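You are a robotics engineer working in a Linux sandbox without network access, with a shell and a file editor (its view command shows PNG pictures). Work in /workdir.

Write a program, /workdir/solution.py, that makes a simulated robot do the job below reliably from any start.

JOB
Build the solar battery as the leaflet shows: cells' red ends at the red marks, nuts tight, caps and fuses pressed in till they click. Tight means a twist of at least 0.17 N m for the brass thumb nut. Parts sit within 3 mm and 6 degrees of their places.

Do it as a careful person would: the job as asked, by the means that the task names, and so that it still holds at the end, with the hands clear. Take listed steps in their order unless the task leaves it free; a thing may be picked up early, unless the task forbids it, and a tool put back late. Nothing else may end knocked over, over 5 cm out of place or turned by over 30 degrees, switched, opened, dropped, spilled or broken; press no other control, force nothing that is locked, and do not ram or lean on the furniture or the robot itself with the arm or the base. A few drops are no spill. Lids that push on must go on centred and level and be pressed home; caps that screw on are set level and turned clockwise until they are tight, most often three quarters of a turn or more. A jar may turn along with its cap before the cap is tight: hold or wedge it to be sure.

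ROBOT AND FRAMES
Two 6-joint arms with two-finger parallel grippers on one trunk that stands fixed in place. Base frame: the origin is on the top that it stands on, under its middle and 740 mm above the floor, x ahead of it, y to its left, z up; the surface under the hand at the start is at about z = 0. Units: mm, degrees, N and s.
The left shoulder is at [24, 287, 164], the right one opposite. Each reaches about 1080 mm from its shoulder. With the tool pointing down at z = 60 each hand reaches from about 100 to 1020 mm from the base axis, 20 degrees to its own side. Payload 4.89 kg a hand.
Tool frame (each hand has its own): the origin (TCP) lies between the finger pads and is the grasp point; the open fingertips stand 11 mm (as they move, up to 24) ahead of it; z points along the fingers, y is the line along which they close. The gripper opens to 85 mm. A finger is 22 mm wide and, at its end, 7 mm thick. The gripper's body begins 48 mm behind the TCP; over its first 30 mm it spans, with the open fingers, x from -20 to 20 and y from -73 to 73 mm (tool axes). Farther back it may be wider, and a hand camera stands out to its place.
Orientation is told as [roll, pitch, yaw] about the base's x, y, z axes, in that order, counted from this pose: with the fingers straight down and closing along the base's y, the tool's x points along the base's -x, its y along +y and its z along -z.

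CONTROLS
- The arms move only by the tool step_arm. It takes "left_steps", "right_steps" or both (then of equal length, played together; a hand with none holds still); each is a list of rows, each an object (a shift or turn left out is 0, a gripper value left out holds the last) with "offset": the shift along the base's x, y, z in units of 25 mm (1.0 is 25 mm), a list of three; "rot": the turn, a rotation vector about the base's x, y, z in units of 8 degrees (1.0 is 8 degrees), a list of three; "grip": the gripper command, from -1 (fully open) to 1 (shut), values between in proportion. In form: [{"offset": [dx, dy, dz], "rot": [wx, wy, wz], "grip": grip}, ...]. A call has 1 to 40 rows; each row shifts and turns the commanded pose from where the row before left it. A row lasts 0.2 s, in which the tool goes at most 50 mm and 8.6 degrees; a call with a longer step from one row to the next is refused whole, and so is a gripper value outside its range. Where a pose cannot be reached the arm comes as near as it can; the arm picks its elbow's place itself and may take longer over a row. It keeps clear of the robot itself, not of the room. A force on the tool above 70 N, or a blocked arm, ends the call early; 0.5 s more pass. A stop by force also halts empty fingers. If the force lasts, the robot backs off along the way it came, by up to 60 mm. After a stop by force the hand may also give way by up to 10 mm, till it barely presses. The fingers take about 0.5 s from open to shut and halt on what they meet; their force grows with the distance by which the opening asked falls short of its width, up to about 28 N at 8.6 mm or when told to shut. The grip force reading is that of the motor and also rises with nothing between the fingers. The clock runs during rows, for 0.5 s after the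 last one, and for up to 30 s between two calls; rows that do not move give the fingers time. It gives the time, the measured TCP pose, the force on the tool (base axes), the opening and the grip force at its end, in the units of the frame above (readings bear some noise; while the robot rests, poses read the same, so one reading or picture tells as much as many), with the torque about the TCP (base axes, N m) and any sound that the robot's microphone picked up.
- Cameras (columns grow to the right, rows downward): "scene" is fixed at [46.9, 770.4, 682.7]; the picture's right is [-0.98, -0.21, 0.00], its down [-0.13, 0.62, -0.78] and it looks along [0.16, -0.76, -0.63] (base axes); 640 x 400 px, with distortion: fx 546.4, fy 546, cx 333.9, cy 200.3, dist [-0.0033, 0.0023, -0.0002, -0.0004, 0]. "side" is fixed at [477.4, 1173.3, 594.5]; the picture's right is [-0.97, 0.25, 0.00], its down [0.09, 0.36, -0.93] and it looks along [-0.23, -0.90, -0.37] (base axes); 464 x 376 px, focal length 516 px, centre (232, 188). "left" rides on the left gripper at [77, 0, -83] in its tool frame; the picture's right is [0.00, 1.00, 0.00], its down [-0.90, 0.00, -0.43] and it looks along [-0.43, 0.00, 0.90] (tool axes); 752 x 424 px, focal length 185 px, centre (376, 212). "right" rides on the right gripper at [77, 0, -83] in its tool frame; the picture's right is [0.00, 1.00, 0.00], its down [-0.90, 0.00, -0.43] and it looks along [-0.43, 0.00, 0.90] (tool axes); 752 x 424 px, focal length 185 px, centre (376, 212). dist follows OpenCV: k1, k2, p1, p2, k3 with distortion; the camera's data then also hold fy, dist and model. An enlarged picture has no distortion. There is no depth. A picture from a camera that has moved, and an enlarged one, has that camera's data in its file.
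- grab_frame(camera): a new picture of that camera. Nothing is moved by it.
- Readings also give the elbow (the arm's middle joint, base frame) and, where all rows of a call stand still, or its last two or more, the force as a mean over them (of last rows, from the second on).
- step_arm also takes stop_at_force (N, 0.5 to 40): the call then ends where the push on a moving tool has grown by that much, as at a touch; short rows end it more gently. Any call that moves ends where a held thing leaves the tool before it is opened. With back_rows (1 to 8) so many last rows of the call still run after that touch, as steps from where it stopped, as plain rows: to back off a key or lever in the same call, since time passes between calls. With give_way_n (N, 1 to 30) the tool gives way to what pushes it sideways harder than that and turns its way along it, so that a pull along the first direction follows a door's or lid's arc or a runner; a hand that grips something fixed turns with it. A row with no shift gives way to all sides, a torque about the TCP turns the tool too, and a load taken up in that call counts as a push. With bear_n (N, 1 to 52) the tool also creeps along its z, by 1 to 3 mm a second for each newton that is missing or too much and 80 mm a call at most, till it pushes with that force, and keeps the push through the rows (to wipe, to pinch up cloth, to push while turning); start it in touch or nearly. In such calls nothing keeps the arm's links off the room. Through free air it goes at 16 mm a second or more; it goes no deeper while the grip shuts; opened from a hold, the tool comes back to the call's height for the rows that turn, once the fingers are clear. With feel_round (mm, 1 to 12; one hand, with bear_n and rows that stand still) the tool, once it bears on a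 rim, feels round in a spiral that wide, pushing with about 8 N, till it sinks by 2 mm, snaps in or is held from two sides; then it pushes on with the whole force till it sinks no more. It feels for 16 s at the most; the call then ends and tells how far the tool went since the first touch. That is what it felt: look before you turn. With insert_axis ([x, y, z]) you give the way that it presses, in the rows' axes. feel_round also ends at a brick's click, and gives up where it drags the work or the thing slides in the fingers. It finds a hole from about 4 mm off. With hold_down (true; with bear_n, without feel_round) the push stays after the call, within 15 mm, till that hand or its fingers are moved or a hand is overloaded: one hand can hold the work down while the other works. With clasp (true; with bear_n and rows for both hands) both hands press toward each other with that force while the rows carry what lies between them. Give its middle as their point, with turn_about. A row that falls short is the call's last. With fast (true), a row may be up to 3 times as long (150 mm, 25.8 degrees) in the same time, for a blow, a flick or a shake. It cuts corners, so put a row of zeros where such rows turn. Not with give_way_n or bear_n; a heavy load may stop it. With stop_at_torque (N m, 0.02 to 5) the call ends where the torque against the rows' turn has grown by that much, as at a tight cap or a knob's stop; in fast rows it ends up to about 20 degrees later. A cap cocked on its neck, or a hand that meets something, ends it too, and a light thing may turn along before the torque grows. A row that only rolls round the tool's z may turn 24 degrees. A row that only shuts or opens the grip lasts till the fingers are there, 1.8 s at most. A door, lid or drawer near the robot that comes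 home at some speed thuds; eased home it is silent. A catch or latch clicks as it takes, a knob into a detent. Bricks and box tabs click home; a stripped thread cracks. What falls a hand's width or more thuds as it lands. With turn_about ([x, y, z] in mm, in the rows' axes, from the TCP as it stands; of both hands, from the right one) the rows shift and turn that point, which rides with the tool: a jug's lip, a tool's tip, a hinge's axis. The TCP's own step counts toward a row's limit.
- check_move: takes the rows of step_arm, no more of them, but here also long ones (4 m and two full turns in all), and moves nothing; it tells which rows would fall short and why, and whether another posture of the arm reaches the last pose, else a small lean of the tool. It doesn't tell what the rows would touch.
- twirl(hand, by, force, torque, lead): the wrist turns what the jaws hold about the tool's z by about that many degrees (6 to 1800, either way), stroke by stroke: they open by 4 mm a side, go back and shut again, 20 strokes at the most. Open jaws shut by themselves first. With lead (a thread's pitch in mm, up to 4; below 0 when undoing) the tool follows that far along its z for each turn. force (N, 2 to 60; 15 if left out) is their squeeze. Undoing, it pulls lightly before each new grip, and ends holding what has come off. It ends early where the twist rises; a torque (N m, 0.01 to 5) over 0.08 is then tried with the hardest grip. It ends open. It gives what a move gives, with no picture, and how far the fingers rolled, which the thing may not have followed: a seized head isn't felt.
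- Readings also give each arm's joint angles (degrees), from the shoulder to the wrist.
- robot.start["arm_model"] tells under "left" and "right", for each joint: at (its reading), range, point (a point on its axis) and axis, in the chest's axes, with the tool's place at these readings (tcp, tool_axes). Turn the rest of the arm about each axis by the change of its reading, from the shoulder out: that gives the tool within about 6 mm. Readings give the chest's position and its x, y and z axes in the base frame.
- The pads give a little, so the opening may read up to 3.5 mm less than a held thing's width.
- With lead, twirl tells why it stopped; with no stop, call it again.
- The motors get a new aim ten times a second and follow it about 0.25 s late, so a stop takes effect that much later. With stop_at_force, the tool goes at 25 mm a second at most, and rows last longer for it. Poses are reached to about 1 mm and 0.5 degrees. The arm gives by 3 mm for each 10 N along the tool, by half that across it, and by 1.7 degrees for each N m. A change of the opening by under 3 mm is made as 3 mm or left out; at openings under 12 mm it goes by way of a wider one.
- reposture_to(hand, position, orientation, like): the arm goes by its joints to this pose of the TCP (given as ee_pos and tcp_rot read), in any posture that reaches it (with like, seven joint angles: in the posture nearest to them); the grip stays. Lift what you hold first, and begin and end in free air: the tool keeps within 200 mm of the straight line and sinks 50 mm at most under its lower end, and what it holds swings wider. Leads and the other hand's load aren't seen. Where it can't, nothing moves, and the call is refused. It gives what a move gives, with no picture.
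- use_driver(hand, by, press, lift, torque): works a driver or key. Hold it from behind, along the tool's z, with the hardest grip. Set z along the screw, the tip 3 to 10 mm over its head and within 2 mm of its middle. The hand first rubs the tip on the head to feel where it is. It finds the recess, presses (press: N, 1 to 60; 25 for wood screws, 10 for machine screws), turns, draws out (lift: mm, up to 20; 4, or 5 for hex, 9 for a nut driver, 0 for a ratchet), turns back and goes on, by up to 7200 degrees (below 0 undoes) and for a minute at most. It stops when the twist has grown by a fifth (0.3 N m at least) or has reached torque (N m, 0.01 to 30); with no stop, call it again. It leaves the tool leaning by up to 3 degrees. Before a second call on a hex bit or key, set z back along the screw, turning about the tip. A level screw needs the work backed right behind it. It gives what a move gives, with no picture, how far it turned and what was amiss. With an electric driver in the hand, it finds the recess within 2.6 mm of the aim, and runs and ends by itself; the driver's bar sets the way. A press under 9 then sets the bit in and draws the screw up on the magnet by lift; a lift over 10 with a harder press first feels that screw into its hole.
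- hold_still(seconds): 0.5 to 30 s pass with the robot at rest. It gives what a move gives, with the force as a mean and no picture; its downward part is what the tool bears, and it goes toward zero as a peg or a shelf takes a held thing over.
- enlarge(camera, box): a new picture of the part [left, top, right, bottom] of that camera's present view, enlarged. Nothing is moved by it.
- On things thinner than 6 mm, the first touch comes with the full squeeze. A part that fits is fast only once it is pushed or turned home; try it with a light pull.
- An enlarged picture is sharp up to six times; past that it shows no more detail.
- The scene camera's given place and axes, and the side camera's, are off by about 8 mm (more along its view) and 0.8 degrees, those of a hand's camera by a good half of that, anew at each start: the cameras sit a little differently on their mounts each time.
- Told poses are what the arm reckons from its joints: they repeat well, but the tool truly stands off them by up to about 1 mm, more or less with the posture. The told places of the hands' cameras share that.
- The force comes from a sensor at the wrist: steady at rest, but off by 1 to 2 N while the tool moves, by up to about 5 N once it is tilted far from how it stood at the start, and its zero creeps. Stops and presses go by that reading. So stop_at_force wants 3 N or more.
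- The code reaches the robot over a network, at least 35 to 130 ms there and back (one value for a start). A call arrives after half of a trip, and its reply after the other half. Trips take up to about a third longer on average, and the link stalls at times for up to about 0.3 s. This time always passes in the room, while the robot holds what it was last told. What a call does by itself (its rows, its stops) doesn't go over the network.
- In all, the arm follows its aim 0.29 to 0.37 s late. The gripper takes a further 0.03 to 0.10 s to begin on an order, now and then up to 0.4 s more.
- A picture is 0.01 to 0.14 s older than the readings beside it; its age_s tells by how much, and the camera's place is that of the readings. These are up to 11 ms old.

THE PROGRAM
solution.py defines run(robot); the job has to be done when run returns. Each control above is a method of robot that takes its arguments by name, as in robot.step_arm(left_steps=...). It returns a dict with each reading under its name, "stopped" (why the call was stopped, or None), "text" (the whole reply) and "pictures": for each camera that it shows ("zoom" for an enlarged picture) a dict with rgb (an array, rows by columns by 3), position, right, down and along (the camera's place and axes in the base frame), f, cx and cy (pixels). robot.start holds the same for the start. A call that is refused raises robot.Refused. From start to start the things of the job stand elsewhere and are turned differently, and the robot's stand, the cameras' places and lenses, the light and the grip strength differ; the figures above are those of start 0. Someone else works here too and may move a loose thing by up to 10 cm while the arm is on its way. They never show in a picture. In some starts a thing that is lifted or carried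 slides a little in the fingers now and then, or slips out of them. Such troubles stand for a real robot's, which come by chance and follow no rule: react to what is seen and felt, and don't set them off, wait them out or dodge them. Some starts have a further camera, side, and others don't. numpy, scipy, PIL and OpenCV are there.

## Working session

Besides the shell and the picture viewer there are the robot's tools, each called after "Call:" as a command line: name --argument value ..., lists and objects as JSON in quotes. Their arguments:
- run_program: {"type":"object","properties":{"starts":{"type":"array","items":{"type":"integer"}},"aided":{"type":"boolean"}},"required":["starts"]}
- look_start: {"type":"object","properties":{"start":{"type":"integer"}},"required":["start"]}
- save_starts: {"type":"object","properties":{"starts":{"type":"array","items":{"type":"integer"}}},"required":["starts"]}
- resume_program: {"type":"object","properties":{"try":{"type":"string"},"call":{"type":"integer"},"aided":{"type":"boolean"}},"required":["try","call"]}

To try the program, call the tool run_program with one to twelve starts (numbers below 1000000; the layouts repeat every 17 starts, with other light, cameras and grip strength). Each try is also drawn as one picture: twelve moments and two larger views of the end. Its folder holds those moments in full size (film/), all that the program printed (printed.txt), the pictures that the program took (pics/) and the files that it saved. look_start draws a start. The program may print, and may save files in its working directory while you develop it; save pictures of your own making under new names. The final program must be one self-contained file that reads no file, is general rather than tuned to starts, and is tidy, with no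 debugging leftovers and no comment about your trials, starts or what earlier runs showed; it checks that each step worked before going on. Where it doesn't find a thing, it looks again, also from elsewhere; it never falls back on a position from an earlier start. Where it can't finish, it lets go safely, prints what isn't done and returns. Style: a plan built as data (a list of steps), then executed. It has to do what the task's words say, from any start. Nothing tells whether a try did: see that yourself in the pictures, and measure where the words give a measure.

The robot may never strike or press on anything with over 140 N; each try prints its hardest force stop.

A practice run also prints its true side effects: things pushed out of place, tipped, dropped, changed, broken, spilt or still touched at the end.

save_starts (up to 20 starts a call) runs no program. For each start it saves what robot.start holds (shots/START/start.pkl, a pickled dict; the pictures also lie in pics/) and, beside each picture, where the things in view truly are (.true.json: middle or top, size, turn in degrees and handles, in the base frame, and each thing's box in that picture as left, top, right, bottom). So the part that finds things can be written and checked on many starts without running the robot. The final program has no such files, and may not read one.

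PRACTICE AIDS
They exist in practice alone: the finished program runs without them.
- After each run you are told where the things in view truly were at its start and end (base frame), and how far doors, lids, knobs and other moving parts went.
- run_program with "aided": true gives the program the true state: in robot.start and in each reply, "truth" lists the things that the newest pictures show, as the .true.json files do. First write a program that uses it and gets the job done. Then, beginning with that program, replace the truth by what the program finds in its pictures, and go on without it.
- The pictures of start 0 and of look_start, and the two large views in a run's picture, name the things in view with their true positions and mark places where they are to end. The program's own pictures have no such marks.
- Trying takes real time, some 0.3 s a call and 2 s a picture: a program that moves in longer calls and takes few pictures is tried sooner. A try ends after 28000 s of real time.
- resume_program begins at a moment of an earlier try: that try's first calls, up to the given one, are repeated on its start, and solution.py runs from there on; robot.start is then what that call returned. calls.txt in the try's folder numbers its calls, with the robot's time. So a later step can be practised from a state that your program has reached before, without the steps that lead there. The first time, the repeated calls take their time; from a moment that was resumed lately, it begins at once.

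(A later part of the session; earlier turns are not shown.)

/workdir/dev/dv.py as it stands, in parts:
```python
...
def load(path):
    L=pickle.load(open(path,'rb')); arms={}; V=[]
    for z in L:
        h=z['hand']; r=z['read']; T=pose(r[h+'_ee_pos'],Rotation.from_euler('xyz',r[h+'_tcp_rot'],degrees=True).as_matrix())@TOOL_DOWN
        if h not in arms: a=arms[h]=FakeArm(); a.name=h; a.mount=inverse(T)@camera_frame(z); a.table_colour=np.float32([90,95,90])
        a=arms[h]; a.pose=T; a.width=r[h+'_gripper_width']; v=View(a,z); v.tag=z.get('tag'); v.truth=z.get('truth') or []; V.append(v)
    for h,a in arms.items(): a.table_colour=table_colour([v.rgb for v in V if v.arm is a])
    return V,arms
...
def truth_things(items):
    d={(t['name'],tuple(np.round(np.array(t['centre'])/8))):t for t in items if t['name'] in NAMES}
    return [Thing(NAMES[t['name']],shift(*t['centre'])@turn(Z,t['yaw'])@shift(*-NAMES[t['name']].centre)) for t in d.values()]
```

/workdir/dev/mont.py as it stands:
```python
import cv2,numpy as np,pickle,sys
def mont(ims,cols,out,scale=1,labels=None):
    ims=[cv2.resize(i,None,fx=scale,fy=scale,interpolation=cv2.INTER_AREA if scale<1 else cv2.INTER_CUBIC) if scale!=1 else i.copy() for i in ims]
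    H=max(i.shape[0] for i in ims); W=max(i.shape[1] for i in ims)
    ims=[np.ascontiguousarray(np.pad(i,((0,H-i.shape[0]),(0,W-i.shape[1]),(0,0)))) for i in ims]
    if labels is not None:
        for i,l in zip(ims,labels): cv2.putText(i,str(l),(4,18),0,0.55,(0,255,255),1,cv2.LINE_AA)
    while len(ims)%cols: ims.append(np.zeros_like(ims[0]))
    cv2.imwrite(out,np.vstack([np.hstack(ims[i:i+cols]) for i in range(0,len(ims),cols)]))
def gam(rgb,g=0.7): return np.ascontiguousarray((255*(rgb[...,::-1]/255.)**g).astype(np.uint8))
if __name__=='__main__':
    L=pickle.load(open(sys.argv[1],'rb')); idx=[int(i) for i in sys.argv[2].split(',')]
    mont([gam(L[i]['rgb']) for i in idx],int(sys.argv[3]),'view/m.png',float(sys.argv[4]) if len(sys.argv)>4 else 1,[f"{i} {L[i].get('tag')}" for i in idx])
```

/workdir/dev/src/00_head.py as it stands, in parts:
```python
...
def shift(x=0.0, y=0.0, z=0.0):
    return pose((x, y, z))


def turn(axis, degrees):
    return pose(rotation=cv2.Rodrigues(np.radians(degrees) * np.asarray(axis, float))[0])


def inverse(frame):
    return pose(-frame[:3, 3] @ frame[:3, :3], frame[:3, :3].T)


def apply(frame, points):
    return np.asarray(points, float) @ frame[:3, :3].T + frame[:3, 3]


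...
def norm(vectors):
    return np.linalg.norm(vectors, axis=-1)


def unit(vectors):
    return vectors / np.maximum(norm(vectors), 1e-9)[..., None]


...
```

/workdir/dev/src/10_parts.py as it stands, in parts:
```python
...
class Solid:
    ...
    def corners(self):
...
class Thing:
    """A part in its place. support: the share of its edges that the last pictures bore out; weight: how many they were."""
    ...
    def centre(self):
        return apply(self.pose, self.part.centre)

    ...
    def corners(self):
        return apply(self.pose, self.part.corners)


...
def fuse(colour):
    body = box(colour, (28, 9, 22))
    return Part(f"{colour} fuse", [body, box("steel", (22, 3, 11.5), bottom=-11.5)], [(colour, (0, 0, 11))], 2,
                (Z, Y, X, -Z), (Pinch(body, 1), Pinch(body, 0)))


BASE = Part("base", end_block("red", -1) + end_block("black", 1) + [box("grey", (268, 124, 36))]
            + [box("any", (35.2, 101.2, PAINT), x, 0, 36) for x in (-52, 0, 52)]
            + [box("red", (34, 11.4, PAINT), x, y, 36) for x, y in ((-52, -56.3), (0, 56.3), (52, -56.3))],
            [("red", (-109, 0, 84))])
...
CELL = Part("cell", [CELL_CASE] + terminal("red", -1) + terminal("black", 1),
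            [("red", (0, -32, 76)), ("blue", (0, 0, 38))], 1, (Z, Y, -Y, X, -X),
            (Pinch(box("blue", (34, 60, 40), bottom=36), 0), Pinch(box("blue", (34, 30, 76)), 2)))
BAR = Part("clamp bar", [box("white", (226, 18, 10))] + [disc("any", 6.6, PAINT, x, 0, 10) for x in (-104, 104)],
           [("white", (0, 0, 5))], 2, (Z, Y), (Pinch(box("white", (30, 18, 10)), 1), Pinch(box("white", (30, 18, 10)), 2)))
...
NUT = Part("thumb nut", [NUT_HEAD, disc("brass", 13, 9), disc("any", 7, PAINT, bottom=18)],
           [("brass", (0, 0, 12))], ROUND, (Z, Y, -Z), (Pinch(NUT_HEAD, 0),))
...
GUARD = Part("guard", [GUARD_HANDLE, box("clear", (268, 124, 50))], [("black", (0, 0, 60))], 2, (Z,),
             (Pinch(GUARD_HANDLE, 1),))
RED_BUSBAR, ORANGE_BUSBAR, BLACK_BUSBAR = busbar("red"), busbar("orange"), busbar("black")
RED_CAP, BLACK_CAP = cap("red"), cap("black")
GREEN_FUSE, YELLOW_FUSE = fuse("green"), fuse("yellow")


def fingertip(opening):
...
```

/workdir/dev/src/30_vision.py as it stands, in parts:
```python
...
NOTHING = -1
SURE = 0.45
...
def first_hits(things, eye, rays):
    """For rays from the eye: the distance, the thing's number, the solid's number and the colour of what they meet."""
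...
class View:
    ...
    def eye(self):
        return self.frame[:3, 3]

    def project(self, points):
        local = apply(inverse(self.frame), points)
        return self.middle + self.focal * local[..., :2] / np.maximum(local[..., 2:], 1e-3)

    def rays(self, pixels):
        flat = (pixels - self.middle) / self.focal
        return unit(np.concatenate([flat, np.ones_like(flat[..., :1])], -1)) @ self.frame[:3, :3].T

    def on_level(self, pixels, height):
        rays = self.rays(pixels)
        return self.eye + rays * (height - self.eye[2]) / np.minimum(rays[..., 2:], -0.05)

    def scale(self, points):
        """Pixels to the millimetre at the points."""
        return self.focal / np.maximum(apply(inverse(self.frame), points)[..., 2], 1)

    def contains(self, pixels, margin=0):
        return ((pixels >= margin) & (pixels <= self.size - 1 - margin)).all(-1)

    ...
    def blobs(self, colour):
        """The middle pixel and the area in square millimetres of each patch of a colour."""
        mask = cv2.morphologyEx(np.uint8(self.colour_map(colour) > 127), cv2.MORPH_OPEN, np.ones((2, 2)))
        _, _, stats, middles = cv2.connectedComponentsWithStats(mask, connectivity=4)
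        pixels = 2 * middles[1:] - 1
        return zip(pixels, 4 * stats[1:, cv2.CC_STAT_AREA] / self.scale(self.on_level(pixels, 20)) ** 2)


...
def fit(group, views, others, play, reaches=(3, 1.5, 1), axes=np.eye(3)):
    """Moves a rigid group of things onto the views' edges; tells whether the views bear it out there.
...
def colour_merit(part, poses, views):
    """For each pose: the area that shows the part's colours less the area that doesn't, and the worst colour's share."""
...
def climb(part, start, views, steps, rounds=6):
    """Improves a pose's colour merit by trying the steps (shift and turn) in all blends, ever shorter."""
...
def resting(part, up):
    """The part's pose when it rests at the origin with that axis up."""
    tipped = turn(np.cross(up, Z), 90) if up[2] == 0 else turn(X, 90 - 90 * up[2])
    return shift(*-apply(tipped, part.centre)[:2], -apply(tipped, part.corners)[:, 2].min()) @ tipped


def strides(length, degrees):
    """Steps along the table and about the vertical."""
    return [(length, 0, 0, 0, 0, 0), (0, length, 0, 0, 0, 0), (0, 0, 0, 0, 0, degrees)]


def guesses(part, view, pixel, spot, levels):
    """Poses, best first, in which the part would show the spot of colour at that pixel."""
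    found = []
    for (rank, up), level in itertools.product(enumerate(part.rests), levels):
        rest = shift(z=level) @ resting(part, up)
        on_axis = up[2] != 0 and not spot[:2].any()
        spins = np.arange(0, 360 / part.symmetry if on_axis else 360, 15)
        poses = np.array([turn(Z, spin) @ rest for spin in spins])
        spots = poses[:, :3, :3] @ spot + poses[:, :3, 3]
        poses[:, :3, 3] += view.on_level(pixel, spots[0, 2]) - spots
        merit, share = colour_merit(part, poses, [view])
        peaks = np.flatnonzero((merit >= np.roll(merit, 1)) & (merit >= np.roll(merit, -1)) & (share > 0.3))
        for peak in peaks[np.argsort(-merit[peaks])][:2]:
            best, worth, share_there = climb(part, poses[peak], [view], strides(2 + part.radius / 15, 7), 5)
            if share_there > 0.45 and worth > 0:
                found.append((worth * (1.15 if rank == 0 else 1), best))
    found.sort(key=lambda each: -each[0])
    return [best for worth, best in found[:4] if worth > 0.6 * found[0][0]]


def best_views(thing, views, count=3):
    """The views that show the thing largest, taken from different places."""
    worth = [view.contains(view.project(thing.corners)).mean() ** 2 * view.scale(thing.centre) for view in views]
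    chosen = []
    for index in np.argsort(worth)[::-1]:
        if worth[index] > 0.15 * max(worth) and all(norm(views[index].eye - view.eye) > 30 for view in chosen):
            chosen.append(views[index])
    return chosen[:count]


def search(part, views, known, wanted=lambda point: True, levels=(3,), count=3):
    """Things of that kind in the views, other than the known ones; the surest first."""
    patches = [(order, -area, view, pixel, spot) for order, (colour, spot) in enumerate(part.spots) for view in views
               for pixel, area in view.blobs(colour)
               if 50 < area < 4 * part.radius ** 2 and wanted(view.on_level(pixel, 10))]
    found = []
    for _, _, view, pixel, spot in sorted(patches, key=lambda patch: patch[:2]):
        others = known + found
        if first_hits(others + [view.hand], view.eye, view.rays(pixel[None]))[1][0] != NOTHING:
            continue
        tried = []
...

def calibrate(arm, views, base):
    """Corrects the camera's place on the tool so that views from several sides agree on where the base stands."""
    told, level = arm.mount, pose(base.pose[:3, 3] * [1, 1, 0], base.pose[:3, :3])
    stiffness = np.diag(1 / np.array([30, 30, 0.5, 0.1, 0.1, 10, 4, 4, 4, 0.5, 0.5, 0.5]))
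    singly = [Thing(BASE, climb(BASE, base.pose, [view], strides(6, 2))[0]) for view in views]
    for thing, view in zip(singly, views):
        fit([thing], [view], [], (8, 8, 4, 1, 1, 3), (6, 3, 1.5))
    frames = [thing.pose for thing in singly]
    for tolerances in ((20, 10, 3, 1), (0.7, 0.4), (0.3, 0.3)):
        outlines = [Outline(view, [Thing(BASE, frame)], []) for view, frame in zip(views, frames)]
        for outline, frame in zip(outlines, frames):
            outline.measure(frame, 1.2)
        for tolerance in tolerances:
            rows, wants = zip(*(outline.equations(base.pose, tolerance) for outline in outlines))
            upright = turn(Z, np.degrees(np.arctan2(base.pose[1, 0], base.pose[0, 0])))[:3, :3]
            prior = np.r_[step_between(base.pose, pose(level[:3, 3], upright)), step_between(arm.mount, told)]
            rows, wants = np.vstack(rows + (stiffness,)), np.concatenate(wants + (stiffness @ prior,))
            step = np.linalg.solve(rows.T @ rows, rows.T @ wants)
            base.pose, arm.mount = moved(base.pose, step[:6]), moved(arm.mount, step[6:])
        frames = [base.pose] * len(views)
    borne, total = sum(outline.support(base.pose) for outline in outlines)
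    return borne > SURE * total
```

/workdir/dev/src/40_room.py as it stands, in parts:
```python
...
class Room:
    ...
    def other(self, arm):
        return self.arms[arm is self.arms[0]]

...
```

```bash
cd /workdir/dev; python3 - <<'E'
p='src/30_vision.py'; s=open(p).read()
a=s.index('def guesses('); b=s.index('def calibrate(')
s=s[:a]+'''def guesses(part, view, pixel, spot, levels):
    """Poses in which the part would show the spot of colour at that pixel."""
    for up, level in itertools.product(part.rests, levels):
        rest = shift(z=level) @ resting(part, up)
        on_axis = up[2] != 0 and not spot[:2].any()
        poses = np.array([turn(Z, spin) @ rest for spin in np.arange(0, 360 / part.symmetry if on_axis else 360, 15)])
        spots = poses[:, :3, :3] @ spot + poses[:, :3, 3]
        poses[:, :3, 3] += view.on_level(pixel, spots[0, 2]) - spots
        merit, share = colour_merit(part, poses, [view])
        peaks = np.flatnonzero((merit >= np.roll(merit, 1)) & (merit >= np.roll(merit, -1)) & (share > 0.3))
        for peak in peaks[np.argsort(-merit[peaks])][:2]:
            best, worth, share_there = climb(part, poses[peak], [view], strides(2 + part.radius / 15, 7), 4)
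            if share_there > 0.45 and worth > 0:
                yield best


def hidden(thing, eye, others):
    """The share of the thing that other things hide from the eye."""
    points = (thing.corners[::2] + thing.corners[1::2] + thing.centre) / 3
    return np.mean(first_hits(others, eye, unit(points - eye))[0] < norm(points - eye) - 12)


def best_views(thing, views, others, count=3):
    """The views that show the thing largest, taken from different places."""
    worth = np.array([view.contains(view.project(thing.corners)).mean() for view in views])
    for index in np.flatnonzero(worth):
        view = views[index]
        worth[index] = (worth[index] * (1 - hidden(thing, view.eye, others + [view.hand]))) ** 2 * view.scale(thing.centre)
    chosen = []
    for index in np.argsort(-worth):
        if worth[index] > 0.15 * worth.max() and all(norm(views[index].eye - view.eye) > 30 for view in chosen):
            chosen.append(views[index])
    return chosen[:count]


def worth(thing):
    """How well a fitted thing explains its pictures; upright poses get the benefit of the doubt."""
    return (thing.support - SURE / 2) * thing.weight ** 0.5 * (1.1 - thing.tilt / 900)


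def best_fit(part, poses, views, others):
    """The part in the best of the poses that the guesses lead to, or None."""
    steps = strides(2 + part.radius / 8, 4) + [(0, 0, 3, 0, 0, 0)] * (len(views) > 1)
    climbed = sorted((climb(part, each, views, steps, 5) for each in poses), key=lambda each: -each[1])
    things = [Thing(part, each) for each, merit, _ in climbed[:5] if merit > 0.5 * max(climbed[0][1], 0)]
    play = (6, 6, 4, 5, 5, 6) if len(views) > 1 else (6, 6, 1, 1, 1, 6)
    return max((thing for thing in things if fit([thing], views, others, play, (3, 2, 1.5, 1))), key=worth, default=None)


def search(part, views, known, wanted, levels):
    """Things of that kind in the views, other than the known ones."""
    patches = [(order, -area, view, pixel, spot) for order, (colour, spot) in enumerate(part.spots) for view in views
               for pixel, area in view.blobs(colour)
               if 50 < area < 4 * part.radius ** 2 and wanted(view.on_level(pixel, np.mean(levels) + 7))]
    found = []
    for _, _, view, pixel, spot in sorted(patches, key=lambda patch: patch[:2]):
        others = known + found
        if first_hits(others + [view.hand], view.eye, view.rays(pixel[None]))[1][0] == NOTHING:
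            poses = list(guesses(part, view, pixel, np.array(spot), levels))
            chosen = best_views(Thing(part, poses[0]), views, others) if poses else []
            thing = best_fit(part, poses, chosen, others) if chosen else None
            found += [thing] if thing else []
    return found


def overlap(a, b):
    """Whether two things would fill the same room."""
    def holds(one, other):
        local = apply(inverse(one.pose), other.centre) - one.part.centre
        return (abs(local) < np.ptp(one.part.corners, axis=0) / 2 + 2).all() and one.part is not BASE

    return holds(a, b) or holds(b, a)


def identify(families, views, known, wanted=lambda point: True, levels=(3,)):
    """The things in the views, other than the known ones. Within a family, the best fit to a patch of colour wins."""
    found = []
    for family in families:
        rivals = [thing for part in family for thing in search(part, views, known + found, wanted, levels)]
        for thing in sorted(rivals, key=lambda each: -each.support):
            if not any(overlap(thing, other) for other in found):
                found.append(thing)
    return found


'''+s[b:]
s=s.replace('''    return (thing.support - SURE / 2)''','''    return (thing.support - SURE / 2)''').replace('def worth(thing)','def standing(thing)').replace('key=worth, default','key=standing, default')
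open(p,'w').write(s)
p='src/10_parts.py'; s=open(p).read()
s=s.replace('''GREEN_FUSE, YELLOW_FUSE = fuse("green"), fuse("yellow")
''','''GREEN_FUSE, YELLOW_FUSE = fuse("green"), fuse("yellow")
FAMILIES = ((GUARD, BAR, CELL), (RED_BUSBAR, ORANGE_BUSBAR, BLACK_BUSBAR), (NUT, RED_CAP, BLACK_CAP, GREEN_FUSE, YELLOW_FUSE))
''')
open(p,'w').write(s)
E
cat > t3.py <<'E'
from dv import *
import sys
for s in sys.argv[1:]:
    V,arms=load(f'/workdir/runs/009_start{s}/log.pkl'); T=truth_things(sum([v.truth for v in V],[])); t0=time.time()
    tb=[t for t in T if t.part is BASE][0]
    for h,a in arms.items():
        VV=[v for v in V if v.arm is a]; r=identify([[BASE]],VV,[],levels=(0,)); print(h,[(t.centre.round(),round(t.support,2)) for t in r],round(time.time()-t0,1),end=' ')
        if r: d=tb.centre-r[0].centre; a.mount=shift(*(TOOL_DOWN[:3,:3].T@d))@a.mount
    t0=time.time(); F=identify(FAMILIES,V,[tb],lambda p:p[0]<525); print(time.time()-t0)
    for part in sum(FAMILIES,()):
        def err(t):
            c=[norm(x.centre-t.centre) for x in T if x.part is part]; return f'e{min(c):.0f}' if c else ''
        print(f' {part.name}',' '.join(f'({t.centre[0]:.0f},{t.centre[1]:.0f},{t.centre[2]:.0f} t{t.tilt:.0f} q{t.support:.2f} {err(t)})' for t in F if t.part is part))
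E
python3 t3.py 5 1 3 7
```

```text
left [(array([389.,  61.,  58.]), np.float64(0.74))] 0.7 right [(array([399.,  60.,  49.]), np.float64(0.82))] 1.0 20.359539270401
 guard (366,-322,35 t1 q0.65 e7)
 clamp bar (366,-212,11 t4 q0.59 e3)
 cell (449,266,52 t1 q0.55 e2) (449,347,52 t1 q0.54 e2)
 red busbar (353,260,13 t4 q0.68 e3)
 orange busbar (323,435,15 t2 q0.77 e5) (284,140,6 t3 q0.66 e1)
 black busbar (323,376,14 t1 q0.66 e4)
 thumb nut (135,239,13 t6 q0.74 e5) (293,-158,15 t4 q0.71 e2) (186,458,16 t83 q0.65 e6) (166,-127,12 t0 q0.59 e4) (257,392,18 t5 q0.58 e3) (181,192,11 t3 q0.58 e2)
 red cap (344,-160,16 t16 q0.66 )
 black cap (397,-159,15 t13 q0.63 ) (179,689,13 t90 q0.47 )
 green fuse (438,-118,8 t96 q0.54 )
 yellow fuse (503,-113,9 t99 q0.50 ) (119,837,17 t90 q0.46 )
left [(array([375., 369.,  56.]), np.float64(0.74))] 0.9 right [] 1.0 29.223076820373535
 guard (361,-23,41 t1 q0.60 e4)
 clamp bar (359,85,17 t4 q0.52 e9)
 cell (451,726,48 t1 q0.61 e4) (451,646,49 t1 q0.58 e3) (455,552,49 t0 q0.57 e4)
 red busbar (325,615,10 t2 q0.83 e1)
 orange busbar (325,736,9 t1 q0.89 e2) (306,543,12 t2 q0.81 e1)
 black busbar (325,676,9 t1 q0.81 e2)
 thumb nut (140,698,11 t0 q0.85 e2) (151,550,9 t3 q0.84 e1) (153,166,10 t6 q0.79 e2) (255,596,14 t4 q0.79 e1) (292,141,16 t9 q0.59 e1)
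 red cap (343,139,16 t9 q0.47 )
 black cap (392,192,7 t9 q0.60 )
 green fuse 
 yellow fuse (476,215,8 t95 q0.49 )
left [(array([343., -32.,  49.]), np.float64(0.85))] 0.3 right [(array([347., -37.,  50.]), np.float64(0.86))] 0.5 20.193498373031616
 guard (363,-424,44 t2 q0.74 e4)
 clamp bar (363,-317,12 t93 q0.55 e3)
 cell (451,325,49 t1 q0.58 e3) (451,245,48 t0 q0.55 e4) (451,164,47 t1 q0.50 e6)
 red busbar (342,198,10 t2 q0.77 e1)
 orange busbar (325,155,9 t3 q0.79 e2) (325,335,11 t0 q0.76 e0)
 black busbar (325,276,11 t2 q0.66 e1)
 thumb nut (171,131,9 t3 q0.86 e1) (275,-250,17 t3 q0.82 e2) (180,-224,10 t10 q0.79 e2) (254,179,13 t4 q0.78 e2)
 red cap (345,-260,15 t10 q0.70 )
 black cap (415,-270,15 t10 q0.75 ) (249,661,7 t78 q0.46 ) (439,-612,13 t90 q0.45 )
 green fuse (448,-259,25 t7 q0.74 )
 yellow fuse (485,-187,7 t86 q0.53 ) (125,654,23 t95 q0.52 ) (116,599,15 t178 q0.48 )
left [(array([401., 256.,  51.]), np.float64(0.82))] 0.5 right [] 0.5 24.01434898376465
 guard (362,-121,42 t2 q0.58 e5)
 clamp bar (363,-11,18 t102 q0.53 e8)
 cell (451,464,50 t1 q0.60 e2) (451,545,52 t1 q0.58 e1) (436,621,43 t1 q0.47 e11)
 red busbar (325,516,12 t4 q0.76 e1)
 orange busbar (326,635,12 t1 q0.82 e1) (277,336,6 t4 q0.80 e2)
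 black busbar (326,576,12 t1 q0.71 e1) (277,336,-2 t174 q0.68 e244)
 thumb nut (160,622,8 t4 q0.79 e2) (261,532,14 t7 q0.78 e2) (240,41,20 t6 q0.75 e5) (291,41,20 t7 q0.71 e5) (190,416,10 t87 q0.67 e2)
 red cap (343,41,20 t6 q0.71 ) (319,-478,13 t90 q0.53 )
 black cap (414,21,21 t5 q0.73 )
 green fuse (446,42,27 t4 q0.53 )
 yellow fuse (492,148,7 t86 q0.50 ) (203,927,17 t90 q0.48 )
```

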